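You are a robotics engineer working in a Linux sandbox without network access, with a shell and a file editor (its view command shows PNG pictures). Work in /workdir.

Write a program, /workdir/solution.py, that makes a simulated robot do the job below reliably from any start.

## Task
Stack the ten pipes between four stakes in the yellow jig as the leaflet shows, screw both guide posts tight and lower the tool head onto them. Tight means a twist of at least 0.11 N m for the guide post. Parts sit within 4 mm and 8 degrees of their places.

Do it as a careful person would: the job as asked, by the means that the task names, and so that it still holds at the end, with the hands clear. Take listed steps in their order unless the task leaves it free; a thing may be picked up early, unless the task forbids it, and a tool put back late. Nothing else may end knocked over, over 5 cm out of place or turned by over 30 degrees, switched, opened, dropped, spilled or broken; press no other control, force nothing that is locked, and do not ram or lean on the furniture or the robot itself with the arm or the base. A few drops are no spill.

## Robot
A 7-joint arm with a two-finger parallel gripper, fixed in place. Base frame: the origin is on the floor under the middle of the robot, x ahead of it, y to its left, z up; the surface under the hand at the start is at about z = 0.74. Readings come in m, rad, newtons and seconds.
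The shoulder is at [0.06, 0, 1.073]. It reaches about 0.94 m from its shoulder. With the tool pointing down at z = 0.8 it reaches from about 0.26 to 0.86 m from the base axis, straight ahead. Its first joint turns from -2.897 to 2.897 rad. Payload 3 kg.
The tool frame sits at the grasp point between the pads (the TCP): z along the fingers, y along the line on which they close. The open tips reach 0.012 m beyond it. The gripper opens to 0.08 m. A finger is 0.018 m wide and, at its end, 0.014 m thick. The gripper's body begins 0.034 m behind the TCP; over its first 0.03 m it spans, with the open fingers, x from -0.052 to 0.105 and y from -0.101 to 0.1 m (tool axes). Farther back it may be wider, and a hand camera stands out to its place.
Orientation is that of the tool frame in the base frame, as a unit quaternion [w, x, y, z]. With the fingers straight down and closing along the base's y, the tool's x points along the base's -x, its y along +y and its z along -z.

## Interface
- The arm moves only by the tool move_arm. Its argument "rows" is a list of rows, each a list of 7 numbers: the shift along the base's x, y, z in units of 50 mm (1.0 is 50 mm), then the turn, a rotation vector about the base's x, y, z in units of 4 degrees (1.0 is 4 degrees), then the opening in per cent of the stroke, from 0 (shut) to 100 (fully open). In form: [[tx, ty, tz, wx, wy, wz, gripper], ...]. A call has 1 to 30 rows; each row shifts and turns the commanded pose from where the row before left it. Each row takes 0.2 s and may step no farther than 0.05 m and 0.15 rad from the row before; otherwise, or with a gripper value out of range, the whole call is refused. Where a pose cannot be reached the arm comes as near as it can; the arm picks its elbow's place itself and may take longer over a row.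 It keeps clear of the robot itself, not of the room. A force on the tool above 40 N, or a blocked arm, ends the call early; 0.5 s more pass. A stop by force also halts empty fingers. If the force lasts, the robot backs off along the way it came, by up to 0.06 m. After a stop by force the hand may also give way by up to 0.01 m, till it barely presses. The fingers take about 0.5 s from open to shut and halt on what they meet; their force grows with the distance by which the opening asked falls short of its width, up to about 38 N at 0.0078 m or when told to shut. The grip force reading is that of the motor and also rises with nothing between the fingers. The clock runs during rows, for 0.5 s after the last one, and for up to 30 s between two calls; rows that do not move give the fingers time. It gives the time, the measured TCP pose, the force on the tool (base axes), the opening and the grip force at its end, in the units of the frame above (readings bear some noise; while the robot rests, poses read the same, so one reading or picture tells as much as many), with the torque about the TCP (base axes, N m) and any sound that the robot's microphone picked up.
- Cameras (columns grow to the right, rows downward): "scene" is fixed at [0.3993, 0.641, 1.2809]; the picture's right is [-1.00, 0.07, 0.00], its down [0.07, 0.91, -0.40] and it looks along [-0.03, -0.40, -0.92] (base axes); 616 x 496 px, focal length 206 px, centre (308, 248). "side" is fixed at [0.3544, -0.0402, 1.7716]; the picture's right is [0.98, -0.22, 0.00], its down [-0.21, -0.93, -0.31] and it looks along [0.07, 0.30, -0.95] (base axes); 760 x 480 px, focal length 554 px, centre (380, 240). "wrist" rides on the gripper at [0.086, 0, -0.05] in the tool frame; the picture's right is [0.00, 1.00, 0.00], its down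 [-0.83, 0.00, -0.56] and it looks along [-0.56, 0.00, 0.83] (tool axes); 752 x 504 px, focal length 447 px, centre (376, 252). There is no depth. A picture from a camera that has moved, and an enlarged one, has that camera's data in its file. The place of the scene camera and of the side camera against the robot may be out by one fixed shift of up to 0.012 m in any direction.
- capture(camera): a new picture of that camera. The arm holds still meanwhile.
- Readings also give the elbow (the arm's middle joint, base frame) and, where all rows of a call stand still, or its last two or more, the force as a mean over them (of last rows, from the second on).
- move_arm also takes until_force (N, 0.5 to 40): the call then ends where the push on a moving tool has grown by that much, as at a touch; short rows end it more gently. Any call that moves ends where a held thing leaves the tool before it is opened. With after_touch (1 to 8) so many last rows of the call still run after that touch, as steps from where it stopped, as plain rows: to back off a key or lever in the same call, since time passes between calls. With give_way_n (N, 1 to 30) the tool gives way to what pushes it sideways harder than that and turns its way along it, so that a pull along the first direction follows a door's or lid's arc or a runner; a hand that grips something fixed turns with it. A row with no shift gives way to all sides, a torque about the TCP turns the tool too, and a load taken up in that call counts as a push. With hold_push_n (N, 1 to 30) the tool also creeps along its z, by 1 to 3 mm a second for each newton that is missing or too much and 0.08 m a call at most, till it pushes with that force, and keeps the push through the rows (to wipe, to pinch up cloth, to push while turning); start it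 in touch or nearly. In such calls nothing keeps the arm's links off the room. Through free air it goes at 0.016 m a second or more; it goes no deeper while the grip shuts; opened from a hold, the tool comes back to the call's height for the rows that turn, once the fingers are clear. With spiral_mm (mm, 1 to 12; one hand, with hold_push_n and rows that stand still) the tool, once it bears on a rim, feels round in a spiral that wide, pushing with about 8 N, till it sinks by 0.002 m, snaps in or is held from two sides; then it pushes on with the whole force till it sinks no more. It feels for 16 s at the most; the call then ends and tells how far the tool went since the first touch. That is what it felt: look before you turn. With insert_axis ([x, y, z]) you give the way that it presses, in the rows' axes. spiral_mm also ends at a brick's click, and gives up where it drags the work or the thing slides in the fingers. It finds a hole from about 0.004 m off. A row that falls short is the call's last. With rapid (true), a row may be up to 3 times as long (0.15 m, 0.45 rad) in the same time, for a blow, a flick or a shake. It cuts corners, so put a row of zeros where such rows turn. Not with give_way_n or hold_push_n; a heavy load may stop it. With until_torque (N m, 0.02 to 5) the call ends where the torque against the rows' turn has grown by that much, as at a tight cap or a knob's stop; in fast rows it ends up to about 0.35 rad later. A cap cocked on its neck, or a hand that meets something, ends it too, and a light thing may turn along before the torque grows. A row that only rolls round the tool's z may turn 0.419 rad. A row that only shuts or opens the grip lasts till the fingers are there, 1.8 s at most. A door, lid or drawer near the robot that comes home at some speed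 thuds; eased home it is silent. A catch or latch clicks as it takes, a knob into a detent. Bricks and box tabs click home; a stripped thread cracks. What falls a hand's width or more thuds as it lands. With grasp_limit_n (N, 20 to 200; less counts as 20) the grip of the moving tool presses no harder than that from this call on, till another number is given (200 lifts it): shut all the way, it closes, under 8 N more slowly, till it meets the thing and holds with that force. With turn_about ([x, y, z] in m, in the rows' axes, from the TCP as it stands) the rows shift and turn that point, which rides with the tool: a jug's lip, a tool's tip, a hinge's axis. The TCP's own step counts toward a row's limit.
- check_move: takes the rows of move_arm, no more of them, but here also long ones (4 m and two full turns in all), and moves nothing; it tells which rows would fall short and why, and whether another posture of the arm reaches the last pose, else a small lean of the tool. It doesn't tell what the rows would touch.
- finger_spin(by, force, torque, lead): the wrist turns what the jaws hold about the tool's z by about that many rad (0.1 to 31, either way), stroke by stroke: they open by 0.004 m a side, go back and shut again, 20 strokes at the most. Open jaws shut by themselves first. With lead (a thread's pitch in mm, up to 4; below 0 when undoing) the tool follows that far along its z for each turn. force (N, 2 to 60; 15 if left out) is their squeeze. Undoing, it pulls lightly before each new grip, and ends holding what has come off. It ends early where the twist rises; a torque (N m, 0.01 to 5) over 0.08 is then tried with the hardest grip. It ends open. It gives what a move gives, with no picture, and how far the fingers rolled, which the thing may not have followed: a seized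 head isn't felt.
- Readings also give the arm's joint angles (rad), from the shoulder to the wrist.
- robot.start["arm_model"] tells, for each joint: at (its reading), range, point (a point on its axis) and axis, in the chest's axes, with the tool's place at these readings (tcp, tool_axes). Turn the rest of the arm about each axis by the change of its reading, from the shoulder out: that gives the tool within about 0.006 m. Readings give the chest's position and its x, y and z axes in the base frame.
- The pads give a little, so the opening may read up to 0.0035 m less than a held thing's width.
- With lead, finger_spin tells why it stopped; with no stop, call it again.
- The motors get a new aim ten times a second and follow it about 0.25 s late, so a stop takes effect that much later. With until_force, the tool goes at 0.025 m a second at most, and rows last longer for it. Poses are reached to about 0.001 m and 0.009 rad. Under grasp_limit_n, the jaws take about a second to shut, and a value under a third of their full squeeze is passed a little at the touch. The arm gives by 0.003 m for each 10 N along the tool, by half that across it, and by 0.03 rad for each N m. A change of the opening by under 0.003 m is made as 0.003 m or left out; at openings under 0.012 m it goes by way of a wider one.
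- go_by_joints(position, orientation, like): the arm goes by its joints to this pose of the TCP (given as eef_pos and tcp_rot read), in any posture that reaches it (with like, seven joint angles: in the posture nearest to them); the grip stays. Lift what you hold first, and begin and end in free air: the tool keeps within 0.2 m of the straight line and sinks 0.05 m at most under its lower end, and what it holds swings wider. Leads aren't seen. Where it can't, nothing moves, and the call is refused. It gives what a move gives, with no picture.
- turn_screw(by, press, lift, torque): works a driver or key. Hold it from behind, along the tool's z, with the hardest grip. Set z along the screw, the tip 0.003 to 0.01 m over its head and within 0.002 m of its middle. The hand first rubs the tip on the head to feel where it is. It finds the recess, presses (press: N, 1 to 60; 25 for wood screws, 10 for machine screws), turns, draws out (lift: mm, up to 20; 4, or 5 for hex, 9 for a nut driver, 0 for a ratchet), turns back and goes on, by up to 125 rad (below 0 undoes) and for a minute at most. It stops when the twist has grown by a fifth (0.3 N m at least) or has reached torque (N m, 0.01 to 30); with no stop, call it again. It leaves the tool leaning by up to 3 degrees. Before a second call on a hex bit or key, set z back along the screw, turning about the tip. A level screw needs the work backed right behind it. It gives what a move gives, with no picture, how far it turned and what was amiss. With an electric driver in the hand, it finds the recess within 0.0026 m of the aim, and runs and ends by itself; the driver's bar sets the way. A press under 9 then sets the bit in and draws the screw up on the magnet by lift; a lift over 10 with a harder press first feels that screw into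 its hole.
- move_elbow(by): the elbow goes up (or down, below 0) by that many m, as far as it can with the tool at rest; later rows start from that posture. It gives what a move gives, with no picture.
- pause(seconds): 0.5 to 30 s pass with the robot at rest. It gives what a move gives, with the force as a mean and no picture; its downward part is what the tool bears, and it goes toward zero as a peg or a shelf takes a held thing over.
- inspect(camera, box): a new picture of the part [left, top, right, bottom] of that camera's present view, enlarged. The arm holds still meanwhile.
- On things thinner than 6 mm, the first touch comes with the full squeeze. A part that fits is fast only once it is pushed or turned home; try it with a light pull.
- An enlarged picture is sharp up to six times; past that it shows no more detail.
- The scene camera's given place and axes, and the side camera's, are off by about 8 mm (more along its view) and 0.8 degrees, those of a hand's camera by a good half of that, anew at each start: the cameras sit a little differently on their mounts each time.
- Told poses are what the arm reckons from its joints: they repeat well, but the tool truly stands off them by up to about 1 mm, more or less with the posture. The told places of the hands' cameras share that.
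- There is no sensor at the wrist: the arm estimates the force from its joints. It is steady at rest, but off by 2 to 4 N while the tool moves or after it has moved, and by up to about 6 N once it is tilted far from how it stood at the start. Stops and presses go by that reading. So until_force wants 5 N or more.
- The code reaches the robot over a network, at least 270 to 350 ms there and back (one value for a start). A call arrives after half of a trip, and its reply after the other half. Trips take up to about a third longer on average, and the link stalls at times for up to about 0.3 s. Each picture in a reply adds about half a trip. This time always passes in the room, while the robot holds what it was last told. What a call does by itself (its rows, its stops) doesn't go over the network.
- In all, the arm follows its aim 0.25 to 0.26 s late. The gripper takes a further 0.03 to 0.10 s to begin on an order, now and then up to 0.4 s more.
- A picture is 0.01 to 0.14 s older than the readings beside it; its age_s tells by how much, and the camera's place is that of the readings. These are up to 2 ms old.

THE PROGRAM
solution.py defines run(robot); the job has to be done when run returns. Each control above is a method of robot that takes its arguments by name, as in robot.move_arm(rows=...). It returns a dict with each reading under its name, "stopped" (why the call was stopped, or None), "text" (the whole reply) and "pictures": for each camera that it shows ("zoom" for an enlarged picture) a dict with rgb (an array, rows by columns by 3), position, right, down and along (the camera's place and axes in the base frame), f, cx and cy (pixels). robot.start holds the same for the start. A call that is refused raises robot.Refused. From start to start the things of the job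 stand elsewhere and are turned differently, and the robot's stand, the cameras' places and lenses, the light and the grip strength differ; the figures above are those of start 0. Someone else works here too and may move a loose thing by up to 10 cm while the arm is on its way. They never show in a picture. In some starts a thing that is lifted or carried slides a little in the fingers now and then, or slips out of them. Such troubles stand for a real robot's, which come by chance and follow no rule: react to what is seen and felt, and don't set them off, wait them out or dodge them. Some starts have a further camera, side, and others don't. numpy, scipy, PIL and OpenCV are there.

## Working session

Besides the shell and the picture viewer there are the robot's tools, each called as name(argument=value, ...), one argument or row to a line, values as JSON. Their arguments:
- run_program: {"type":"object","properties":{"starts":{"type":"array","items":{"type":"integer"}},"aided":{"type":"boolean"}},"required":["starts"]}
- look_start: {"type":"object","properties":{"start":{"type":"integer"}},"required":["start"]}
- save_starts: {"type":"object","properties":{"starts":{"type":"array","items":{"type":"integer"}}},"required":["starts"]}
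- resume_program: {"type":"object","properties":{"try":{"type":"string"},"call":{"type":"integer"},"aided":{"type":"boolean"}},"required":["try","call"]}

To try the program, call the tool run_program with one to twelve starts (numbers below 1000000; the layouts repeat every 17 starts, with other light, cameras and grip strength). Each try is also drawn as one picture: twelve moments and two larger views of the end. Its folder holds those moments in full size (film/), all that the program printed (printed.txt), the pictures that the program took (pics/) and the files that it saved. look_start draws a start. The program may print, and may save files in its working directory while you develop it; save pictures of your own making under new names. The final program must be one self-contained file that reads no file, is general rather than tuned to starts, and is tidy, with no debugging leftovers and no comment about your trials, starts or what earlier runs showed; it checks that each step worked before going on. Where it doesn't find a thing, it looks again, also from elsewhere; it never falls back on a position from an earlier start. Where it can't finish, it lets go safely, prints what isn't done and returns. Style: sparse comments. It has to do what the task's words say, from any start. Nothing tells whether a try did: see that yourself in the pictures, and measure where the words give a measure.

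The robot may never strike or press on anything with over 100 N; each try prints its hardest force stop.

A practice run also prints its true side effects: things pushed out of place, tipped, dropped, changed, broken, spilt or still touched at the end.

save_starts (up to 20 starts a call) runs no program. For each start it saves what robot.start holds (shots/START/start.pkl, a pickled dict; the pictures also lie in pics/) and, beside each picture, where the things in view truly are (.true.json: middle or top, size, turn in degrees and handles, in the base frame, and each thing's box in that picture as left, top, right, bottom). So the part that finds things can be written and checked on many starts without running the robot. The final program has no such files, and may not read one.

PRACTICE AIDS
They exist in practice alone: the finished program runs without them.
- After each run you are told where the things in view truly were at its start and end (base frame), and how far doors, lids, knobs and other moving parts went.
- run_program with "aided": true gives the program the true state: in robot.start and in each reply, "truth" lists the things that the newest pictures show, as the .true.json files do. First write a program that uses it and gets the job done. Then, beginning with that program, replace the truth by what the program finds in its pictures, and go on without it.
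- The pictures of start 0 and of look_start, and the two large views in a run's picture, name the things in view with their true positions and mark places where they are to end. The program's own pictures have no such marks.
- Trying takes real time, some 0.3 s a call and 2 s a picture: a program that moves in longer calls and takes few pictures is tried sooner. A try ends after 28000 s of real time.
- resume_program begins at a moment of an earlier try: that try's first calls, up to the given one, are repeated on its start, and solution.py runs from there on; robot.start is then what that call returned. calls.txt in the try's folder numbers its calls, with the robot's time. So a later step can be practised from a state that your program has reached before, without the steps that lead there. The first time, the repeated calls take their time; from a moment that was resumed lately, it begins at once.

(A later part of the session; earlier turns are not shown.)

```bash
cd /workdir && cat src/f_job.py
```

```text
# ---------------------------------------------------------------- the job

TALLEST = TABLE + 0.235
TIGHT_ENOUGH, TIGHTER = 0.135, (0.17, 0.21)
THREAD = 18


class Job:
    def __init__(self, robot):
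        self.arm, self.bench = Arm(robot), None
        self.tight, self.sighted, self.misses = set(), set(), []
        self.pushes, self.nudges, self.searches = Counter(), Counter(), Counter()
        self.load = self.hold = self.in_hand = None

    # ------------------------------------------------------------ getting about

    def travel(self, goal, floor=TABLE + 0.09):
        """Goes up, across at the lowest clear height, and down to the goal."""
        start, things = self.arm.aim, self.bench.things(self.load) if self.bench else []
        points = hand_points(round(max(self.arm.opening, self.arm.reading["width"]), 3))[0]
        if self.load:
            skin = placed(self.in_hand, self.load.kind.skin)
            points = np.r_[points, skin, skin - self.load.kind.sag * start[2, :3]]
        lowest = max(start[2, 3], goal[2, 3])
        for height in steps(lowest, max(lowest, 1.25), 0.015):
            legs = way(start, goal, height)
            swept = placed(np.r_[legs[0][-1:], legs[1]], points)
            if swept[..., 2].min() > floor and gaps(swept, things, cap=0.02).min() > 0.013:
                break
        self.arm.follow(np.concatenate(legs))

    def view_of(self, target, yaw, slant, distance):
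        """Looks at a point from about that side and slant, with the hand above all that can stand on the bench."""
        turn, lean, far = grid(yaw * np.array([1, 0.75, 0.5]), slant + steps(-8, 32, 8), (0, 0.04, 0.08)).T
        bearing = np.arctan2(target[1], target[0] - SHOULDER[0])
        tools = pose(target, np.outer(bearing + turn * DEG, Z)) @ DOWN @ pose(turn=np.outer(26 - lean, DEG * Y))
        tools = tools @ pose(np.outer(distance + far, (np.sin(26 * DEG), 0, -np.cos(26 * DEG))) - (0.086, 0, -0.05))
        costs = strain(tools) + abs(turn - yaw) / 30 + abs(lean - slant) / 12 + 15 * far
        points, things = hand_points(0.08)[0], self.bench.things() if self.bench else []
        for k in np.argsort(costs)[:np.isfinite(costs).sum()]:
            hand = placed(tools[k], points)
            if hand[:, 2].min() > TALLEST and gaps(hand, things).min() > 0.02:
                self.travel(tools[k], TALLEST)
                self.arm.unwind()
                return [self.arm.look()]
        return []

    def views_around(self, target, distance):
        yaws = (-75, 0, 75) if polar(self.arm.aim)[5] + MIDDLE_YAW < 0 else (75, 0, -75)
        return [view for yaw in yaws for view in self.view_of(target, yaw, 24, distance)]

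    def views_over(self, points):
        return [view for x, y, _ in points for view in self.views_around(np.array([x, y, TABLE + 0.06]), 0.44)]

    # ------------------------------------------------------------ finding things

    def set_up(self):
        """Finds the jig, learns the hand camera's errors from it, and finds the parts."""
        guess = find_jig([View(picture, Camera()) for picture in self.arm.robot.start["pictures"].values()])
        bearings = np.array([45, 20, 70, -10, -45]) * DEG
        sweep = [SHOULDER * X + (0.55 * np.cos(a), 0.55 * np.sin(a), TABLE) for a in bearings]
        for target in ([] if guess is None else [origin(guess)]) + sweep:
            if self.calibrate(target):
                break
        else:
            raise Trouble("the yellow jig wasn't found")
        views = self.jig_views + self.views_over([self.bench.point(x, 0) for x in (0.31, -0.31)])
        self.bench.note_leaflet(find_leaflet(views, self.bench.frame))
        self.survey([], views)
        self.bench.note_holders()

    def calibrate(self, target):
        camera = self.arm.camera = Camera()
        views = self.view_of(target, 0, 16, 0.46)
        guess = find_jig(views)
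        if guess is None or not views[0].shows(views[0].pixels(origin(guess)), 30):
            return False
        camera.light = balance(views[0], guess)
        views = self.views_around(origin(guess), 0.35) + self.view_of(origin(guess), -30, 42, 0.4)
        jig = Thing(JIG, guess)
        for reaches in ((24, 16, 10, 6), (4, 3, 2, 2, 2)):
            score = align(views, jig, np.array([0.02, 0.02, 0.0003, 0, 0, 0.1]), jig.pose, (), reaches, calibrate=True)
        if score > 0.4:
            self.bench, self.jig_views = Bench(jig), views
        return score > 0.4

    def survey(self, targets, views=()):
        """Looks from all sides at these points, and then elsewhere until every part is accounted for."""
        bench, views = self.bench, [*views, *self.views_over(targets)]
        self.take_stock(views)
        for y in (-0.05, 0.1, -0.2):
            elsewhere = [bench.point(x, y) for x in (0, 0.3, -0.3, 0.5, -0.5)]
            for target in sorted(elsewhere, key=lambda point: np.linalg.norm(point - origin(self.arm.aim))):
                if not any(bench.missing(kind) for kind in KINDS):
                    return
                views = views[-3:] + self.views_over([target])
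                self.take_stock(views)
        if not bench.parts:
            raise Trouble("no parts were found")

    def take_stock(self, views):
        """Forgets the parts that aren't where they were, and searches the pictures for all that are missing."""
        bench = self.bench
        for part in list(bench.parts):
            seeing = [view for view in views if view.shows(view.pixels(origin(part.pose)), 30)]
            if len(seeing) > 1 and not (part in bench.seated() and bench.covering(part, bench.parts)):
                seen = Thing(part.shape, part.pose, part.kind)
                score = align(seeing, seen, spread(0.002, 1), seen.pose, bench.things(part))
                if score < part.kind.sure * (0.4 if part in bench.seated() else 0.85):
                    bench.parts.remove(part)
                elif part not in bench.seated():
                    part.pose = grounded(seen, bench.fixtures).pose
        for kind in KINDS:
            if bench.missing(kind):
                bench.parts += search(views, kind, bench.missing(kind), bench.frame, bench.things())
        bench.match()

    def confirm(self, part, sigma):
        """Refines a part's pose by one picture from where the hand is; it has to be there."""
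        score = align([self.arm.look()], part, sigma, pose(origin(part.pose)), self.bench.things(part))
        if score < part.kind.likely:
            raise self.doubt(part, f"a {part.kind.name} isn't where it should be")

    def doubt(self, part, why):
        """Forgets where the part is, so that it is looked for afresh."""
        self.bench.parts.remove(part)
        return Upset(why)

    # ------------------------------------------------------------ handling

    def plan(self, part, goals, by_way_of=(), movable=()):
        """The first hop that takes the part toward one of the goals, or None; movable parts may be in its way."""
        bench, arm, source = self.bench, self.arm, self.bench.source(part)
        if source is None or not goals or (bench.covering(part, bench.loose()) and not movable):
            return None
        stops = [bench.stop(part, source, False, movable), *(bench.stop(part, spot) for spot in by_way_of),
                 *(bench.stop(part, spot, True, movable) for spot in goals)]
        for tool in self.misses:
            stops[0].avoid(tool, 4)
        for _ in range(40):
            hop = cheapest(stops, len(goals))
            if hop is None:
                break
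            stop, g = hop
            (start, take), (goal, leave) = stops[0].best(g), stop.best(g)
            there = [*self.waypoints(arm.aim, backed(take, HOVER)), take]
            if not arm.reaches(there):
                stops[0].avoid(take)
            elif not arm.reaches([*there, *self.waypoints(take, leave), backed(leave, HOVER)]):
                stop.avoid(leave)
            else:
                return Hold(part.kind.grasps[g], source, start, stop.spot, goal)
        return None

    @staticmethod
    def waypoints(start, goal):
        up, across, down = way(start, goal, max(start[2, 3], goal[2, 3], TABLE + 0.16) + 0.03)
        return [up[-1], *(some[-1] for some in np.array_split(across, min(4, len(across)))), down[-1]]

    def approach(self, part, grasp):
        """Brings the open fingers round the part."""
        arm = self.arm
        arm.opening = grasp.opening
        self.travel(backed(part.pose @ grasp.pose, HOVER))
        self.confirm(part, spread(np.array([0.002, 0.002, 0.0005]), np.array([0.2, 0.2, 1])))
        tool = part.pose @ grasp.pose
        arm.move(backed(tool, HOVER - 0.015))
        if arm.feel(tool) > 0.003:
            self.misses.append(tool)
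            raise self.doubt(part, "something is in the hand's way")
        if arm.reading["stopped"]:
            arm.move(backed(arm.pose, 0.0012))

    def pick(self, part, hold):
        arm, grasp = self.arm, hold.grasp
        part.pose = hold.start
        self.approach(part, grasp)
        width = arm.grip(0)
        if not -0.005 < width - grasp.width < 0.003:
            arm.grip(grasp.opening)
            self.misses.append(arm.pose)
            raise self.doubt(part, f"the {part.kind.name} isn't between the fingers")
        # The pads centre and square the part; it can only be off along them.
        off = np.linalg.inv(arm.pose) @ part.pose @ grasp.pose
        self.in_hand = pose(origin(off) * (1, 0, 1), turn_between(np.eye(4), off) * Y) @ np.linalg.inv(grasp.pose)
        self.load, self.hold = part, hold
        taken = shifted(arm.aim, hold.source.pull)
        if hold.source.pull.any():
            arm.run(arm.line(taken, 0.02), until_force=15)
        arm.move(shifted(taken, (hold.source.depth + 0.015) * Z), 0.015)
        if abs(arm.reading["width"] - width) > 0.002:
            arm.feel(taken)
            self.load = None
            raise self.doubt(part, f"the {part.kind.name} slid in the fingers")

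    def aim_at(self, spot, goal):
        """The tool pose that puts the held part at the goal, from a picture of the part and of the jig."""
        arm, part, jig = self.arm, self.load, Thing(JIG, self.bench.jig.pose)
        view, part.pose = arm.look(), arm.pose @ self.in_hand
        find_in_hand(view, part, arm.pose, arm.reading["width"])
        self.in_hand = np.linalg.inv(arm.pose) @ part.pose
        if spot in self.bench.seats and part.kind in (STAKE, POST):
            align([view], jig, np.array([0.001, 0.001, 0.0002, 0, 0, 0.001]), jig.pose, self.bench.parts)
        return jig.pose @ np.linalg.inv(self.bench.jig.pose) @ goal @ np.linalg.inv(self.in_hand)

    def lower(self, spot, goal):
        """Brings the held part down to the goal; returns whether it got there."""
        arm = self.arm
        self.travel(shifted(goal @ np.linalg.inv(self.in_hand), spot.hover * Z))
        for radius in (4, 8) if spot.depth else (0,):
            tool = self.aim_at(spot, goal)
            arm.move(shifted(tool, (spot.depth + 0.012) * Z))
            arm.feel(shifted(tool, -(0.008 if spot.depth else 0.005 * spot.touch) * Z), 0.003)
            if spot.depth and arm.pose[2, 3] - tool[2, 3] > 0.0022:
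                arm.wiggle_down(radius)
            high = arm.pose[2, 3] - tool[2, 3]
            if (-0.0055 < high < spot.depth / 2) if spot.depth else high < 0.006:
                return True
            arm.move(shifted(arm.pose, (tool[2, 3] + spot.hover - arm.pose[2, 3]) * Z))
        return False

    def let_go(self, opening):
        self.load = None
        self.arm.grip(opening)
        self.arm.move(backed(self.arm.aim, 0.03), 0.008)
        self.arm.move(backed(self.arm.aim, HOVER - 0.03))

    def carry(self, part, hold):
        spot = hold.spot
        self.pick(part, hold)
        if not self.lower(spot, hold.goal):
            self.misses.append(hold.start @ hold.grasp.pose)
            raise Upset(f"the {part.kind.name} doesn't go into its place")
        self.let_go(hold.grasp.width + 0.0047 if spot.snug else hold.grasp.opening)
        part.pose = spot.rest
        if spot.depth:
            self.confirm(part, spread(np.array([0.001, 0.001, 0.004]), 0.3))
        elif spot.snug:
            self.sight_along(spot, part)
        else:
            self.survey([origin(spot.pose)])
        self.bench.match()

    def bring(self, part, goals, by_way_of=()):
        """Moves the part one hop toward one of the goals; returns whether there is a way."""
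        hold = self.plan(part, goals, by_way_of)
        if hold:
            self.carry(part, hold)
        return bool(hold)

    def set_aside(self, part):
        k = part.kind.long_axis
        return self.bring(part, [spot for spot in self.bench.rests(part, part.kind.lying[:1])
                                 if np.linalg.norm(origin(spot.pose) - origin(part.pose)) > 0.03
                                 or abs(axis(spot.pose, k) @ axis(part.pose, k)) < 0.98])

    def make_room(self, part, seat):
        """Clears away one of the loose parts that keep the hand from taking this one to the seat."""
        bench = self.bench
        movable = [other for other in bench.loose() if other is not part]
        hold = self.plan(part, [seat], bench.rests(part, part.kind.lying), movable)
        blockers = bench.covering(part, movable)
        for spot, at in ((hold.source, hold.start), (hold.spot, hold.goal)) if hold else ():
            blockers += spot.blockers(hold.grasp, at @ hold.grasp.pose, movable)
        return any((other.kind is seat.kind and self.bring(other, [seat])) or self.set_aside(other)
                   for other in blockers)

    def push(self, start, end, force):
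        arm = self.arm
        arm.opening = 0
        self.travel(backed(start, 0.06))
        if arm.feel(start) > 0.003:
            raise Upset("something is in the hand's way")
        arm.run(arm.line(end, 0.004), until_force=force)
        arm.move(shifted(arm.aim, 0.004 * unit(origin(start) - origin(end))))
        arm.move(backed(arm.aim, 0.06))

    def nudge(self, part):
        """Pushes a lying part that the fingers can't get round to where there is more room."""
        if part.kind.round and abs(part.pose[2, 2]) < 0.6 and self.nudges[part.kind] < 6:
            for start, end in self.bench.strokes(part):
                if self.arm.reaches([*self.waypoints(self.arm.aim, backed(start, 0.06)), start, end]):
                    self.nudges[part.kind] += 1
                    self.push(start, end, 10)
                    self.bench.parts.remove(part)
                    self.survey([origin(end)])
                    return True
        return False

    def fill(self, seat):
        """Takes one step toward filling the seat; returns whether any was possible."""
        bench = self.bench
        strays = [part for part in bench.loose() if bench.in_the_way(part)]
        if any(part.kind is not seat.kind and self.set_aside(part) for part in strays):
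            return True
        parts, away = [part for part in bench.loose() if part.kind is seat.kind], axis(bench.frame, 1)
        parts.sort(key=lambda part: (part not in strays, part in bench.laid_out, origin(part.pose) @ away))
        return any(self.bring(part, [seat]) or self.bring(part, [seat], bench.rests(part, part.kind.lying))
                   or self.make_room(part, seat) or self.nudge(part) for part in parts[:4])

    def sight_along(self, seat, pipe):
        """Checks from above its end that a pipe lies in its seat, and measures how far along."""
        self.travel(seat.hand_above(-0.1 * Z + 0.03 * X))
        view, pipe.pose = self.arm.look(), seat.rest
        clear = find_mouth(view, pipe, 0.003, 0) > 0.5
        score = align([view], pipe, spread(np.array([0.001, 0.002, 0.0002]), 0.5), pipe.pose, self.bench.things(pipe))
        if not clear or score < 0.3 * PIPE.sure:
            raise self.doubt(pipe, "a pipe isn't in its seat")
        self.sighted.add(pipe)

    def sight_stack(self):
        """Measures from in front how far along their seats the pipes lie, taking most of them to be unmoved."""
        seats = [seat for seat in self.bench.seats if seat.kind is PIPE and seat.part]
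        for view in self.view_of(self.bench.point(0, -0.07, 0.09), 0, 42, 0.33) if len(seats) > 2 else ():
            seen = {seat.part: Thing(PIPE.shape, seat.rest) for seat in seats}
            moves = {pipe: origin(end.pose) - origin(pipe.pose) for pipe, end in seen.items()
                     if find_mouth(view, end, 0.001, 0) > 0.25}
            for pipe in moves if len(moves) > 2 else ():
                pipe.pose = shifted(seen[pipe].pose, -np.median(list(moves.values()), 0))

    def square_up(self, seat, covered):
        """Pushes a pipe that sticks out of the stack home with the shut fingertips; returns whether it could."""
        for start, home in self.bench.end_pushes(seat):
            hand = placed(np.array([backed(start, 0.04), start, home]), hand_points(0)[0])
            blockers = [part for part in self.bench.loose() if gaps(hand, [part]).min() < 0.003]
            if blockers:
                return any(self.set_aside(part) for part in blockers)
            if self.arm.reaches([*self.waypoints(self.arm.aim, backed(start, 0.06)), start, home]):
                self.push(start, home, 20)
                self.sighted.discard(seat.part)
                if covered:
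                    self.sight_stack()
                return True
        return False

    def tighten(self, seat):
        arm, post = self.arm, seat.part
        stop = self.bench.stop(post, Spot(POST, pose(origin(post.pose))), arriving=False)
        stop.settle(0)
        post.pose = stop.best(0)[0]
        self.approach(post, POST.grasps[0])
        rolled = 0.0
        for _ in range(4):
            tight, turn = arm.twist(30, TIGHT_ENOUGH)
            rolled += turn
            if tight:
                break
        # A weak grip slips before the higher twists, and then has given all it can.
        for torque in TIGHTER:
            if not arm.twist(1, torque)[0]:
                break
        self.let_go(POST.grasps[0].opening)
        post.pose = seat.rest
        self.confirm(post, spread(np.array([0.001, 0.001, 0.004]), 0.3))
        if not tight or (rolled < 0.8 * THREAD and post.pose[2, 3] > seat.rest[2, 3]):
            raise Upset("a guide post isn't screwed home")
        self.tight.add(seat)

    def free_hand(self):
        """Puts back what the hand still holds, and draws it away."""
        arm = self.arm
        if self.load and arm.reading["width"] > self.hold.grasp.width / 2:
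            back = False
            with suppress(Upset):
                arm.move(shifted(arm.aim, 0.02 * Z))
                back = self.lower(self.hold.source, self.hold.start)
            if not back and arm.reading["width"] > self.hold.grasp.width / 2:
                with suppress(Upset):
                    arm.feel(shifted(arm.aim, (TABLE + 0.02 - arm.aim[2, 3]) * Z))
        if self.load:
            self.bench.parts.remove(self.load)
        self.load = None
        arm.grip(max(arm.opening, arm.reading["width"] + 0.008))
        arm.run(arm.line(backed(arm.aim, 0.05), 0.015), until_force=15)

    def look_afresh(self, seat):
        """Searches anew for the parts of which none could be brought to the seat."""
        bench = self.bench
        self.searches[seat] += 1
        if self.searches[seat] > 2:
            raise Trouble(f"no {seat.kind.name} can be brought to its place")
        parts = [part for part in bench.loose() if part.kind is seat.kind]
        bench.parts = [part for part in bench.parts if part not in parts]
        self.survey([origin(part.pose) for part in parts[:2]] or [origin(seat.pose)])

    def step(self):
        """Does the next thing that is left to do; returns whether there was any."""
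        bench = self.bench
        bench.match()
        self.tight = {seat for seat in self.tight if seat.part}
        for seat in bench.seats:
            if seat.kind is PIPE and seat.part:
                covered = bench.covering(seat.part, bench.parts)
                if not covered and seat.part not in self.sighted:
                    self.sight_along(seat, seat.part)
                    return True
                if seat.error() > (0.0032 if covered else 0.0022) and self.pushes[seat] < 4:
                    self.pushes[seat] += 1
                    if self.square_up(seat, covered):
                        return True
            if seat.part and (seat.kind is not POST or seat in self.tight):
                continue
            if seat.part:
                self.tighten(seat)
            elif not self.fill(seat):
                # A stake that can't be had yet may come free as the pipes go; it still fits in afterwards.
                if seat.kind is STAKE and not all(s.part for s in bench.seats if s.kind is PIPE):
                    continue
                self.look_afresh(seat)
            return True
        return False

    def work(self):
        """Takes step after step, looking the bench over after each upset and once more at the end."""
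        upsets, ready, pending, inspected = 0, False, False, False
        for _ in range(70):
            try:
                if not ready:
                    self.set_up()
                elif pending:
                    self.free_hand()
                    self.survey([origin(self.arm.pose)])
                    self.sight_stack()
                ready, pending = True, False
                if self.step():
                    inspected = False
                elif inspected:
                    return
                else:
                    self.survey([self.bench.point(0, 0)])
                    self.sight_stack()
                    inspected = True
            except Upset as error:
                print(f"Looking again: {error}.")
                upsets, pending = upsets + 1, True
                if upsets > 15:
                    break
        raise Trouble("too many steps went wrong")

    def withdraw(self):
        for _ in range(3):
            with suppress(Upset):
                if self.load or self.arm.pose[2, 3] < TALLEST:
                    self.free_hand()
                self.travel(cartesian(np.array([[0.4, polar(self.arm.aim)[1], TALLEST + 0.17, 0, 0, 0]]))[0])
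                return
        print("The hand may not be clear of the work.")

    def left_to_do(self):
        filled = [seat for seat in self.bench.seats if seat.part] if self.bench else []
        left = {f"place {kind.name}": kind.count - sum(seat.kind is kind for seat in filled) for kind in KINDS}
        left["push pipe home"] = sum(seat.kind is PIPE and seat.error() > 0.004 for seat in filled)
        left["tighten guide post"] = POST.count - len(self.tight)
        return [f"{task} ({count})" for task, count in left.items() if count]


def run(robot):
    job = Job(robot)
    try:
        job.work()
    except Exception as error:
        print(f"Stopping: {error}.")
    job.withdraw()
    left = job.left_to_do()
    print("Not done: " + ", ".join(left) if left else "Done: the stack is built, the posts are tight, the head is on.")
```

```bash
cd /workdir && cat src/c_vision.py && cat t_push.py && cat drops.py && cat tail.py && cat offs.py && cat build.py
```

```text
# ---------------------------------------------------------------- vision

PAINT, RAIL = np.array([1, 0.81]), np.array([0.89, 0.85, 0.765])


def ramp(value, low, high):
    return np.clip((value - low) / (high - low), 0, 1)


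def tints(rgb):
    """How well each pixel matches each tint; rgb is balanced on the jig."""
    r, g, b = np.moveaxis(rgb + 0.03, -1, 0)
    light, warm, rosy, sandy = (r + g + b) / 3, np.log(r / b), np.log(r / g), np.log(g / b)
    purple = rosy - sandy
    return np.stack([
        np.ones_like(r),
        ramp(sandy, 0.55, 0.8) * ramp(rosy, 0.5, 0.36),
        ramp(-warm, 0.38, 0.66) * ramp(b - r, 0.11, 0.22),
        ramp(warm, -0.1, 0) * ramp(warm, 0.45, 0.3) * ramp(light, 0.7, 0.55) * (0.5 + 0.5 * ramp(purple, -0.04, 0.04)),
        ramp(light, 0.36, 0.22) * ramp(warm, 0.62, 0.45) * ramp(warm, -0.12, 0) * ramp(purple, 0.16, 0.08),
        ramp(rosy - np.maximum(sandy, 0), 0.2, 0.45),
        ramp(b, 0.55, 0.75)], -1)


class Camera:
    """What is learnt about a camera: the error of its mount and its gain for each colour."""

    def __init__(self):
        self.mount, self.light = np.zeros(6), np.full(3, 190, np.float32)


class View:
    def __init__(self, picture, camera, rows=None):
        self.camera, self.rgb, self.f = camera, picture["rgb"], picture["f"]
        self.centre = np.array([picture["cx"], picture["cy"]]) - 0.5
        self.size = np.array([self.rgb.shape[1], rows or self.rgb.shape[0]])
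        axes = np.stack([picture["right"], picture["down"], picture["along"]], 1)
        self.told = pose(picture["position"], Rotation.from_matrix(axes).as_rotvec())
        smooth = cv2.GaussianBlur(self.rgb.astype(np.float32), (0, 0), 0.7) / camera.light
        self.colour, self.tints = np.sqrt(smooth + 0.02), (255 * tints(smooth)).astype(np.uint8)

    @property
    def pose(self):
        return self.told @ pose(self.camera.mount[:3], self.camera.mount[3:])

    def pixels(self, points):
        local = placed(np.linalg.inv(self.pose), points)
        return local[..., :2] * self.f / np.maximum(local[..., 2:], 1e-3) + self.centre

    def shows(self, pixels, margin=2):
        return ((pixels > margin) & (pixels < self.size - 1 - margin)).all(-1)

    def on_level(self, pixels, z):
        T = self.pose
        rays = rotated(T, np.c_[(pixels - self.centre) / self.f, np.ones(len(pixels))])
        return origin(T) + rays * (z - T[2, 3]) / np.minimum(rays[:, 2:], -1e-3)

    def colours(self, pixels):
        return cv2.remap(self.colour, pixels.astype(np.float32), None, cv2.INTER_LINEAR, None, cv2.BORDER_REPLICATE)

    def matches(self, pixels, tint):
        nearest = np.clip(np.rint(pixels), 0, self.size - 1).astype(int)
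        return self.tints[nearest[..., 1], nearest[..., 0], tint] / 255


def in_sight(view, thing, others):
    """Which of the thing's edge points the picture can show."""
    eye = origin(view.pose)
    points, _, weight, _, _ = thing.shape.outline(thing.pose, eye)
    keep = (weight > 0) & view.shows(view.pixels(points))
    way = 0.003 + 0.17 * np.linspace(0, 1, 36)[:, None] ** 1.5
    lines = points[keep, None] + unit(eye - points[keep])[:, None] * way
    keep[keep] = np.min([t.distance(lines, 0.0).min(1) for t in (thing, *others)], 0) > -4e-4
    return keep


def agreement(views, shape, poses, reach, picks=None):
    """For each pose, up to 1: how well the pictures show the shape's colours, and its edges within reach."""
    total, count = 0, 8
    for view, pick in zip(views, picks or [slice(None, None, min(len(shape.edges) // 40, 7) | 1)] * len(views)):
        if not view.shows(view.pixels(origin(poses)), -150).any():
            continue
        points, normal, weight, rim, tint = shape.outline(poses, origin(view.pose), pick)
        if not len(tint):
            continue
        pixels = view.pixels(points)
        across = view.pixels(points + normal * max(reach, 1e-4)) - pixels
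        across += unit(across) * np.maximum(2.5 - np.linalg.norm(across, axis=-1, keepdims=True), 0)
        along = across[..., ::-1] * (1, -1)
        over, beside = (np.tanh(np.linalg.norm(view.colours(pixels + way) - view.colours(pixels - way), axis=-1) / 0.12)
                        for way in (across, along))
        inner, outer = view.matches(pixels - across, tint), view.matches(pixels + across, tint)
        match = np.where(rim, inner * (1 - 0.3 * outer * (tint != PLAIN)), np.maximum(inner, outer))
        weight = weight * view.shows(pixels - across)
        total = total + (weight * match * (over - 0.8 * beside + 0.15 * (tint != PLAIN))).sum(1)
        count = count + weight.sum(1)
    return total / count + np.zeros(len(poses))


def settle(views, thing, sigma, frame, widest=0.005):
    """Moves the thing, by a random search, to the pose nearby that agrees best with the pictures."""
    rng, start = np.random.default_rng(0), np.linalg.inv(frame) @ thing.pose
    mean, spread = np.zeros(6), np.diag(np.square(sigma))
    for reach in np.geomspace(widest, 0.0015, 8):
        tries = np.r_[[mean], rng.multivariate_normal(mean, spread, 160)]
        scores = agreement(views, thing.shape, frame @ pose(tries[:, :3], tries[:, 3:]) @ start, reach)
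        best = tries[np.argsort(-scores)[:16]]
        mean, spread = best.mean(0), 0.3 * spread + 0.7 * np.cov(best.T)
    thing.pose = frame @ pose(mean[:3], mean[3:]) @ start


def edge_offsets(view, shape, T, reach, keep):
    """How far outward of each edge point the picture has its edge, in pixels (or 0.5 mm, if that is more)."""
    points, normal, weight, rim, tint = shape.outline(T, origin(view.pose), keep)
    scale = np.minimum(view.f / np.linalg.norm(points - origin(view.pose), axis=1), 2000)
    s = steps(-reach - 1.5, reach + 1.5, 0.5)
    pixels = view.pixels(points[:, None] + normal[:, None] * (s / scale[:, None])[..., None])
    colour, match = view.colours(pixels), view.matches(pixels, tint[:, None])
    slope = np.linalg.norm(colour[:, 2:] - colour[:, :-2], axis=-1)
    before, at, after = slope[:, 1:-3], slope[:, 2:-2], slope[:, 3:-1]
    tinted = np.where((rim & (tint != PLAIN))[:, None], match[:, :-6] * (1 - 0.7 * match[:, 6:]), 1)
    merit = (at >= before) * (at > after) * np.sqrt(at) * (0.15 + tinted) * np.exp(-0.5 * (s[3:-3] / reach) ** 2)
    k = np.arange(len(points)), merit.argmax(1)
    offset = s[3:-3][k[1]] + 0.25 * (before[k] - after[k]) / np.minimum(before[k] - 2 * at[k] + after[k], -1e-6)
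    found = (merit[k] > 0) & (at[k] > 0.02)
    weight = weight * view.shows(pixels[:, len(s) // 2]) * min(1, 30 / len(points))
    return points, normal * scale[:, None], rim, np.where(found, offset, 99.0), weight


def align(views, thing, sigma, frame, others=(), reaches=(6, 4, 3, 2), calibrate=False):
    """Fits the thing's edges to the pictures, with calibrate the camera's mount too, and returns the agreement.

    sigma says how far it may shift along and turn about the frame's axes. Its outline may look a bit thin or fat."""
    start, camera = np.linalg.inv(frame) @ thing.pose, views[0].camera
    prior = 1 / np.maximum(np.r_[sigma, np.repeat([0.006, 0.012], 3) * calibrate, 1], 1e-7) ** 2
    x, keeps = np.zeros(13), [in_sight(view, thing, others) for view in views]
    if not np.any(keeps):
        return 0.0
    for reach in reaches:
        rows = []
        for view, keep in zip(views, keeps):
            if keep.any():
                points, normal, rim, offset, weight = edge_offsets(view, thing.shape, thing.pose, reach, keep)
                own, cameras = (np.c_[normal @ F[:3, :3], np.cross(points - origin(F), normal) @ F[:3, :3]]
                                for F in (frame, view.pose))
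                rows.append(np.c_[own, -cameras, rim, offset - rim * x[12], weight])
        rows = np.concatenate(rows)
        J, offset, weight, step = rows[:, :13], rows[:, 13], rows[:, 14], np.zeros(13)
        for spread in np.geomspace(reach, max(0.7, reach / 5), 6):
            w = weight / (1 + ((offset - J @ step) / spread) ** 2) ** 2
            step = np.linalg.solve(J.T * w @ J + np.diag(prior), J.T @ (w * offset) - prior * x)
        x += step
        thing.pose = frame @ pose(x[:3], x[3:6]) @ start
        camera.mount = camera.mount + step[6:12] * calibrate
    return agreement(views, thing.shape, thing.pose[None], 0.002, keeps)[0]


def spread(shift, turn):
    return np.r_[shift * np.ones(3), turn * np.ones(3) * DEG]


def grounded(part, others):
    """Puts a stake that has been fitted a little into the table, or the jig's plate, flat on it."""
    under = np.array([[*origin(part.pose)[:2], TABLE + 0.001]])
    floor = TABLE + BEVEL.high[2] * any(other.shape is BEVEL and other.distance(under) < 0 for other in others)
    if part.kind is STAKE and part.pose[2, 3] < floor + 0.0068:
        level = turned(part.pose, swing(axis(part.pose), axis(part.pose) * (1, 1, 0)))
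        part.pose = shifted(level, (floor + 0.006 - part.pose[2, 3]) * Z)
    return part


def socket_of(part):
    return Thing(SOCKET, pose((*placed(part.pose, part.shape.low * Z)[:2], TABLE)))


def askew(T):
    """Parts mostly stand or lie level: this much agreement is taken off for a slant."""
    return 0.2 * abs(T[..., 2, 2]) * np.hypot(T[..., 0, 2], T[..., 1, 2])


def fit_at(views, kind, seed, others):
    """The best fit of a part of this kind about the seed point, and its agreement."""
    headings = pose((*seed[:2], TABLE), np.outer(steps(5, 360, 5), DEG * Z))
    guesses = np.concatenate([shifted(kind.guesses, seed), *(headings @ lying for lying in kind.lying)])
    scores = agreement(views, kind.shape, guesses, kind.reach) - askew(guesses)
    scores[placed(guesses, kind.core)[..., 2].min(1) < TABLE - 0.03] = -1
    fits = []
    while len(fits) < 3 and all(score < kind.sure + 0.1 for score, _ in fits):
        guess = guesses[scores.argmax()]
        in_line = abs(axis(guesses, kind.long_axis) @ axis(guess, kind.long_axis)) > 0.95
        scores[in_line & (axis(guesses) @ axis(guess) > 0.8)] = -1
        part, lean, hiding = Thing(kind.shape, guess, kind), 3, others
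        settle(views, part, spread(np.array([kind.reach, kind.reach, kind.slide]), kind.wobble), guess, kind.reach)
        if kind is STAKE and abs(part.pose[2, 2]) > 0.94:
            # Its foot is hidden in a socket.
            part.pose = pose((*origin(part.pose)[:2], TABLE + 0.045))
            lean, hiding = 0.3, [*others, socket_of(part)]
        elif kind is POST and part.pose[2, 2] > 0.98:
            part.pose = pose(origin(part.pose))
        score = align(views, part, spread(0.004, lean), part.pose, hiding, (8, 5, 3, 2)) - askew(part.pose)
        core = placed(grounded(part, others).pose, kind.core)
        clash = any(np.mean(other.distance(core) < 0) >= (0.2 if other.kind else 0.5) for other in others)
        fits.append((0 if clash or core[:, 2].min() < TABLE else score, part))
    return max(fits, key=lambda fit: fit[0])


def clues(views, kind, points, known):
    """How much each point looks, in all pictures, like the middle of a part of this kind that isn't known yet."""
    total, count = np.zeros(len(points)), np.full(len(points), 0.5)
    for view in views:
        mask = view.tints[..., kind.tint].astype(np.float32) / 255
        for thing in known:
            if thing.kind and thing.kind.round and view.shows(view.pixels(origin(thing.pose)), -150):
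                covered = view.pixels(placed(thing.pose, thing.kind.skin))
                cv2.fillConvexPoly(mask, cv2.convexHull(covered.astype(int)), 0)
        size = int(0.6 * kind.girth * view.f * -view.pose[2, 2] / (view.pose[2, 3] - TABLE - 0.04)) | 1
        middles = cv2.blur(mask, (size, size))
        middles = cv2.blur(middles, (size, size)) - 0.6 * cv2.blur(middles, (5 * size, 5 * size))
        pixels = view.pixels(points)
        shown = view.shows(pixels)
        column, row = np.rint(pixels[shown]).astype(int).T
        total[shown] += np.sqrt(np.maximum(middles[row, column], 0))
        count += shown
    return total / count * (count > 2)


def search(views, kind, wanted, frame, others):
    """Finds up to so many parts of a kind on the bench."""
    cell = max(0.004, kind.girth / 6)
    points = placed(frame, grid(*(steps(*span, cell) for span in BENCH_TOP), steps(kind.girth / 2, 0.2, cell)))
    found, votes = [], None
    for _ in range(2 * wanted + 8):
        known = [*others, *(part for _, part in found)]
        if votes is None:
            votes = clues(views, kind, points, known)
        points, votes = points[votes > 0.25], votes[votes > 0.25]
        if not len(points) or sum(score > kind.sure + 0.05 for score, _ in found) >= wanted:
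            break
        near = np.linalg.norm(points - points[votes.argmax()], axis=1) < 0.7 * kind.girth
        seed = np.average(points[near], 0, votes[near] ** 4)
        score, part = fit_at(views, kind, seed, known)
        votes[near] = 0
        x, y, _ = placed(np.linalg.inv(frame), origin(part.pose))
        if score > kind.sure and all(low < at < high for at, (low, high) in zip((x, y), BENCH_TOP)):
            found.append((score, part))
            points, votes = points[votes > 0], None
    return [part for _, part in sorted(found, key=lambda fit: -fit[0])[:wanted]]


def find_mouth(view, pipe, aside, up):
    """Shifts a pipe to where its near end shows best as a bright ring round a dark bore; returns how well, up to 1."""
    along = axis(pipe.pose)
    offsets = grid(steps(-0.02, 0.02, 0.0004), steps(-aside, aside, 0.001), steps(-up, up, 0.001))
    shifts = offsets @ np.array([along, unit(np.cross(Z, along)), Z])
    poses, around = shifted(pipe.pose, shifts), axis(SPINS[:24], 0)
    end = np.sign(along @ (origin(view.pose) - origin(pipe.pose))) * PIPE.shape.high[2] * Z
    pixels = [view.pixels(placed(poses, end + radius * around)) for radius in (0.0148, 0.0115, 0.007)]
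    ring, lip, bore = (np.log(view.colours(p).sum(-1)) for p in pixels)
    scores = (np.tanh((ring - np.maximum(lip, bore)) / 0.2) * view.shows(pixels[0])).mean(1) - 15 * abs(offsets[:, 2])
    pipe.pose = shifted(pipe.pose, np.average(shifts, 0, np.exp((scores - scores.max()) / 0.03)))
    return scores.max()


def find_in_hand(view, part, tool, width):
    """Fits a held part, which may have slid along the pads, to the picture."""
    def pinched(poses):
        pads = placed(tool, grid((-0.008, 0, 0.008), (width / 2, -width / 2), steps(-0.008, 0.011, 0.004)))
        return abs(part.shape.distance(placed(np.linalg.inv(poses), pads)).min(-1) + 0.0004) < 0.002

    seen = Thing(part.shape, part.pose)
    if part.kind is PIPE and find_mouth(view, seen, 0.001, 0.005) > 0.6:
        part.pose = seen.pose
        return
    slide, fall = grid(steps(-0.01, 0.01, 0.0005), steps(0, 0.04, 0.001)).T
    poses = shifted(part.pose, np.outer(slide, axis(tool, 0)) - np.outer(fall, Z))
    ends = abs(part.shape.outline(part.pose, origin(view.pose))[1] @ axis(tool, 1)) < 0.8
    scores = agreement([view], part.shape, poses, 0.001, [in_sight(view, part, ()) & ends])
    # One picture can hardly tell a fall from a slide away from the camera; the likelier of the two is taken.
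    unlikely = np.where(fall > 0, 0.09 + fall + 30 * abs(slide), 12 * abs(slide))
    part.pose = poses[np.argmax(scores - unlikely + pinched(poses))]
    align([view], part, spread(np.array([0.0007, 0.0007, 0.001]), np.array([0.2, 1.5, 0.2])), tool)


def find_jig(views):
    """The jig's rough pose, from the yellow that the pictures show at the level of its plate, or None."""
    cell = 0.005
    xs, ys = steps(-0.3, 1.0, cell), steps(-0.9, 0.9, cell)
    points = grid(xs, ys, [TABLE + PLATE])
    yellow = np.zeros(len(points), np.float32)
    for view in views:
        pixels = view.pixels(points)
        yellow = np.maximum(yellow, view.matches(pixels, YELLOW) * view.shows(pixels), dtype=np.float32)
    window, fits = grid(*[steps(-0.2, 0.2, cell)] * 2, [0]), []
    for yaw in steps(0, 177, 3) * DEG:
        beyond = (abs(rotated(pose(turn=-yaw * Z), window)) - JIG.high)[:, :2].max(1)
        template = np.where(beyond < 0, 1, -0.5 * (beyond < 0.03)) / np.sum(beyond < 0)
        match = cv2.filter2D(yellow.reshape(len(xs), -1), -1, template.reshape(81, 81), borderType=cv2.BORDER_CONSTANT)
        fits.append((match.max(), pose(points[match.argmax()], yaw * Z)))
    score, T = max(fits, key=lambda fit: fit[0])
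    if score > 0.25:
        return T if axis(T, 1) @ origin(T) > 0 else T @ pose(turn=np.pi * Z)
    return None


def balance(view, jig):
    """The camera's gains: for red and green from the jig's paint, for blue from the pale rails on it."""
    red, green = np.median(view.rgb[view.tints[..., YELLOW] > 128], 0)[:2] / PAINT
    pixels = view.pixels(placed(jig, grid(steps(-0.06, 0.06, 0.003), steps(-0.06, 0.06, 0.003), [0.026])))
    column, row = pixels[view.shows(pixels)].astype(int).T
    middle = view.rgb[row, column] / RAIL
    rail = np.median(middle[middle[:, 2] >= np.percentile(middle[:, 2], 75)], 0)
    return np.array([red, green, green * rail[2] / rail[1]], np.float32)


def find_leaflet(views, frame):
    """The pose of the leaflet that leans behind the jig, or None."""
    feet = grid(steps(-0.2, 0.2, 0.01), steps(0.15, 0.33, 0.01), [0])
    feet = (frame @ pose(feet[:, None], np.outer(steps(-15, 15, 3), DEG * Z))).reshape(-1, 4, 4)
    foot = feet[agreement(views, LEAFLET, feet @ LEAN, 0.01).argmax()]
    leaflet = Thing(LEAFLET, foot @ LEAN)
    score = align(views, leaflet, np.array([0.005, 0.005, 0, 0, 0, 0.03]), foot, reaches=(10, 6, 4))
    return leaflet.pose if score > 0.52 else None
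from mock import *
for n in range(17):
    job=make(n); b=job.bench
    for s in b.seats:
        p=[p for p in b.parts if p.kind is s.kind and p not in b.seated()][0]; p.pose=s.rest; b.match()
    b.note_leaflet(b.frame@pose((0,.21,0))@LEAN); out=''
    for side in (-1,1):
        for s in b.seats[4:14]:
            s.part.pose=shifted(s.rest,side*.008*V); r=next(b.end_pushes(s),None); s.part.pose=s.rest
            out+='%3s'%('-' if r is None else '%.0f'%(np.hypot(*polar(r[1])[3:5])/DEG))
        out+=' |'
    print(n,'%.2f'%np.linalg.norm(origin(b.frame)[:2]),out)
# forced drops: the thousands digit of the start picks what is dropped
import os
_S = int(os.getcwd().split('start')[-1]); _rng = np.random.default_rng(_S)
_PLAN = {0: [(STAKE, k) for k in range(4)], 1: [(STAKE, int(_rng.integers(4))), (PIPE, int(_rng.integers(10)))],
         2: [(POST, int(_rng.integers(2))), (HEAD, 0)],
         3: [(PIPE, int(k)) for k in _rng.choice(10, 2, replace=False)],
         4: [(STAKE, int(_rng.integers(4))), (POST, int(_rng.integers(2)))],
         5: [(HEAD, 0)], 6: [(POST, int(_rng.integers(2)))], 7: [(PIPE, int(_rng.integers(10)))], 8: [(STAKE, int(_rng.integers(4)))],
         9: [(STAKE, 0), (STAKE, 1), (STAKE, 2), (STAKE, 3), (POST, 0), (POST, 1)]}[_S // 1000 % 10]
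_follow, _lower = Arm.follow, Job.lower
def _lower2(self, spot, goal):
    seats = [s for s in self.bench.seats if s.kind is spot.kind]
    if spot in seats and (spot.kind, seats.index(spot)) in _PLAN and not any(p.kind is STAKE and p is not self.load and abs(p.pose[2, 2]) < .9 for p in self.bench.parts):
        _PLAN.remove((spot.kind, seats.index(spot))); _STATE['drop'] = _rng.uniform() * 0.85
    return _lower(self, spot, goal)
def _follow2(self, poses):
    f = _STATE.pop('drop', None)
    if f is None: return _follow(self, poses)
    n = max(1, int(f * len(poses))); _follow(self, poses[:n]); job = _STATE['job']
    _log('DROP', job.load.kind.name, '%.2f' % f, _desc(self.aim)); _STATE.setdefault('said', []).append('DROP %s %.2f' % (job.load.kind.name, f))
    self.grip(min(self.reading['width'] + 0.006, 0.08)); self.robot.pause(seconds=1); self.grip(0)
    raise Upset('forced')
Arm.follow, Job.lower = _follow2, _lower2
if _S // 1000 % 10 == 0:
    _step = Job.step
    def _step2(self):
        self.bench.match()
        if all(s.part for s in self.bench.seats[:4]): raise Trouble('stakes in')
        return _step(self)
    Job.step = _step2


# ======== debug tail
import builtins, pickle, time, traceback
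_LOG, _PICS, _STATE = [], [], {}
np.set_printoptions(precision=1, suppress=True, linewidth=200)
_U, _V = np.array([1, -1, 0]) / 2 ** .5, np.array([1, 1, 0]) / 2 ** .5
def _log(*a):
    job = _STATE.get('job'); _LOG.append(('%6.1f ' % job.arm.reading['time'] if job else '') + ' '.join(map(str, a)))
def print(*a): _log('PRINT', *a); 'held thing left' in a[0] or 'forced' in a[0] or _STATE.setdefault('said', []).append(' '.join(map(str, a)).replace('Looking again', '')[:50])
def _b(p):
    job = _STATE['job']
    return (placed(np.linalg.inv(job.bench.frame), np.array(p)) if job.bench else np.array(p)) * 1000
def _desc(T):
    q = polar(T); return '%s tilt %.0f yaw %.0f span %.3f' % (_b(origin(T)).round(), np.hypot(q[3], q[4]) / DEG, q[5] / DEG + 45, np.linalg.norm(wrist_of(T)[0]))
def _err(part):
    tr = [np.array(t['centre']) for t in _STATE.get('truth') or [] if part.kind.name in t['name']]
    if not tr: return ''
    e = min(placed(part.pose, (part.shape.low + part.shape.high) / 2) - tr, key=np.linalg.norm)
    return 'err %s' % (np.array([e @ _U, e @ _V, e[2]]) * 1000)
def _wrap(cls, name, after=None, before=None):
    f = getattr(cls, name) if cls else globals()[name]
    def g(*a, **k):
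        if before: before(*a, **k)
        t = time.process_time(); r = f(*a, **k); _STATE['dt'] = time.process_time() - t
        if after: after(r, *a, **k)
        return r
    if cls: setattr(cls, name, g)
    else: globals()[name] = g
def _look(self):
    r = self.robot.capture(camera='wrist'); _STATE['truth'] = r.get('truth'); p = dict(r['pictures']['wrist'])
    _PICS.append(dict(t=self.reading['time'], pic={**p, 'rgb': cv2.imencode('.jpg', p['rgb'], [1, 97])[1]}, truth=r.get('truth'), tool=self.pose,
                      mount=self.camera.mount, light=self.camera.light))
    return View(p, self.camera, rows=380)
Arm.look = _look
def _order(r, self, control, **k):
    x = self.reading; _STATE['q'] = np.maximum(_STATE.get('q', 0), np.abs(x['joint angles']))
    if r and 'left the tool' in r: _STATE.setdefault('said', []).append('LOST %s at %s' % (_STATE['job'].load and _STATE['job'].load.kind.name, _b(origin(self.pose)).round()))
    if r or control != 'move_arm' or len(k) > 1 or 'short' in x['text'].split('truth')[0] or 'out of reach' in x['text']:
        _log('  ', control, {a: b for a, b in k.items() if a != 'rows'}, 'z %.4f' % x['eef_pos'][2], 'F', x['contact_force'], 'Tz', x['ft_torque'][2], 'w', x['width'], (r or '').replace('the force on the tool changed by as much as was asked', 'TOUCH').split(';')[0][:110],
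             [l[:150] for l in x['text'].split('\n') if not l.startswith(('joints allow', 'stopped', 'mean force')) and l.split(':')[0] not in ('time', 'eef_pos', 'tcp_rot', 'contact_force', 'ft_torque', 'width', 'gripper_force', 'joint angles', 'elbow', 'chest position', 'chest axes', 'stopped', 'truth')][:4] or '')
_wrap(Arm, 'order', _order)
_wrap(Arm, 'grip', lambda r, s, o: o or _log('   grip', r, s.reading['gripper_force'], np.round(s.reading['joint angles'], 2).tolist()))
_wrap(Arm, 'feel', lambda r, s, *g: _log('   feel short %.1f' % (r * 1000)))
_wrap(Arm, 'reaches', lambda r, s, p: r or _log('   no reach', _desc(p[-1])))
def _aligned(r, views, thing, sigma, frame, *a, **k):
    _STATE.setdefault('first', []).append(r)
    if not _STATE.get('searching'):
        old = _STATE['old']
        _log('   align', thing.kind.name if thing.kind else 'jig/other', len(views), 'pic', len(_PICS) - 1, '%.2f' % r, 'moved', (_b(origin(thing.pose)) - _b(origin(old))), 'turn %.1f' % (np.linalg.norm(turn_between(old, thing.pose)) / DEG), _err(thing) if thing.kind else '')
        _PICS[-1].setdefault('fits', []).append((thing.kind.name if thing.kind else 'jig', old, thing.pose))
_wrap(None, 'align', _aligned, lambda v, thing, *a, **k: _STATE.update(old=thing.pose))
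def _searched(r, views, kind, wanted, *a):
    _STATE['searching'] = False
    _log('search', kind.name, len(r), 'of', wanted, 'views', len(views), 'pic', len(_PICS) - 1, 't %.1f' % _STATE['dt'], _STATE.pop('scores', ''), *['%s %s' % (_b(origin(p.pose)).round(), np.round(rotated(np.linalg.inv(_STATE['job'].bench.frame), axis(p.pose)), 2).tolist()) for p in r if wanted < 4])
    _PICS[-1].setdefault('fits', []).extend((kind.name, p.pose, p.pose) for p in r)
_wrap(None, 'search', _searched, lambda *a: _STATE.update(searching=True))
def _inhand(r, view, part, tool, width):
    _STATE['searching'] = False; old = _STATE['old2']
    _log('   inhand', part.kind.name, 'pic', len(_PICS) - 1, '%.2f' % _STATE['first'][0], 'n', len(_STATE['first']), 'w', width, 'moved', (_b(origin(part.pose)) - _b(origin(old))), 'turn %.1f' % (np.linalg.norm(turn_between(old, part.pose)) / DEG), _err(part))
    _PICS[-1].setdefault('fits', []).append((part.kind.name, old, part.pose))
_wrap(None, 'find_in_hand', _inhand, lambda v, part, *a: _STATE.update(searching=True, old2=part.pose, first=[]))
_wrap(None, 'find_mouth', lambda r, v, p, *a: _log('   mouth %.2f' % r, 'moved', _b(origin(p.pose)) - _b(origin(_STATE['old3']))) or _STATE.setdefault('first', []).append(r), lambda v, p, *a: _STATE.update(old3=p.pose))
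_wrap(Job, 'square_up', lambda r, s, seat, c: _STATE.setdefault('said', []).append('push %s %s %.1f' % (r, bool(c), seat.error() * 1000)), lambda s, seat, c: _log('SQUARE %.1f' % (seat.error() * 1000)))
_wrap(None, 'fit_at', lambda r, *a: _STATE.setdefault('scores', []).append(round(float(r[0]), 2)))
_wrap(Job, 'plan', lambda r, s, part, goals, via=(), mov=(): _log('PLAN', part.kind.name, len(goals), len(via) + 1000 * len(mov), 't %.1f' % _STATE['dt'], *((_desc(r.start @ r.grasp.pose), '->', _desc(r.goal @ r.grasp.pose), 'g', origin(r.grasp.pose) * 1000) if r else ('none',))))
_wrap(Bench, 'note_leaflet', lambda r, s, T: _log('LEAF', T is not None and _b(origin(T)).round()) or T is None and _STATE.setdefault('said', []).append('NO LEAF'))
_wrap(Job, 'tighten', before=lambda s, seat: _log('TIGHTEN'))
_wrap(Job, 'calibrate', lambda r, s, t: _log('CAL', r, s.arm.camera.mount * 1000, s.arm.camera.light, r and np.round(origin(s.bench.frame), 4).tolist()))
_wrap(Job, '__init__', lambda r, s, robot: _STATE.update(job=s))
_run = run
def run(robot):
    _first = robot.start.get('truth')
    try:
        _run(robot)
    except Exception:
        _log(traceback.format_exc()); _STATE.setdefault('said', []).append('CRASH ' + traceback.format_exc()[-200:])
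    job = _STATE['job']
    if job.bench:
        _log('FRAME', np.round(origin(job.bench.frame), 4).tolist())
    if job.bench and _STATE.get('truth') and _first:
        seen = {}
        for c in ('scene', 'wrist'):
            for t in robot.capture(camera=c).get('truth') or []: seen[t['name'], tuple(t['centre'])] = t
        J = np.array([t for t in _first if t['name'] == 'guide post'][0]['centre']) - .4 * _U + .045 * _V
        want = {'pipe': [((n - 1) / 2 - k) * .0387 * _U + (.79 + .0276 * r) * Z for r, n in enumerate((4, 3, 2, 1)) for k in range(n)],
                'stake': [a * _U + b * _V + .789 * Z for a in (.083, -.083) for b in (.045, -.045)], 'post': [a * _U + .862 * Z for a in (.124, -.124)], 'head': [.94 * Z]}
        worst = {}
        for (n, c), t in seen.items():
            k = n.split()[-1]; e = min(np.array(c) - J * (1, 1, 0) - want[k], key=np.linalg.norm)
            _log('END', n, np.array([e @ _U, e @ _V, e[2]]) * 1000, t['yaw'], t['tilt']); worst.setdefault(k, []).append(np.linalg.norm(e) * 1000)
        _STATE.setdefault('said', []).append(' '.join('%d %s %.1f' % (len(v), k, max(v)) for k, v in worst.items()))
    open('log.txt', 'w').write('\n'.join(_LOG)); pickle.dump(_PICS, open('pics.pkl', 'wb'))
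    builtins.print(_STATE.get('said'), _STATE['q'][[0, 2, 4]])
_wrap(Job, 'push', before=lambda s, a, b, f: _log('PUSH', _desc(a), _b(origin(b)) - _b(origin(a))) or f < 15 and _STATE.setdefault('said', []).append('NUDGE'))
_work = Job.work
def _work2(self):
    try: _work(self)
    except Trouble: raise
    except Exception:
        _log(traceback.format_exc()); _STATE.setdefault('said', []).append('WORKCRASH ' + traceback.format_exc()[-200:]); raise
Job.work = _work2
_wrap(Job, 'sight_stack', lambda r, s: _log('STACK', np.array([q.overhang() @ _V for q in s.bench.seats if q.kind is PIPE and q.part]) * 1000, 'err', [_err(q.part).strip('er []').split()[1:2] for q in s.bench.seats if q.kind is PIPE and q.part], _desc(s.arm.aim)))
# forced axial errors
_aim = Job.aim_at
def _aim_at(self, spot, goal):
    k = self.bench.seats.index(spot) - 4 if spot in self.bench.seats else -1
    d = {0: 0.006, 1: -0.007, 3: -0.005, 4: -0.01, 6: 0.004, 8: 0.012, 9: -0.006}.get(k, 0)
    return shifted(_aim(self, spot, goal), d * _V)
Job.aim_at = _aim_at
import sys,dev
open('/workdir/solution.py','w').write(dev.source()+''.join(open(f'/workdir/{t}.py').read() for t in sys.argv[1:]))
```

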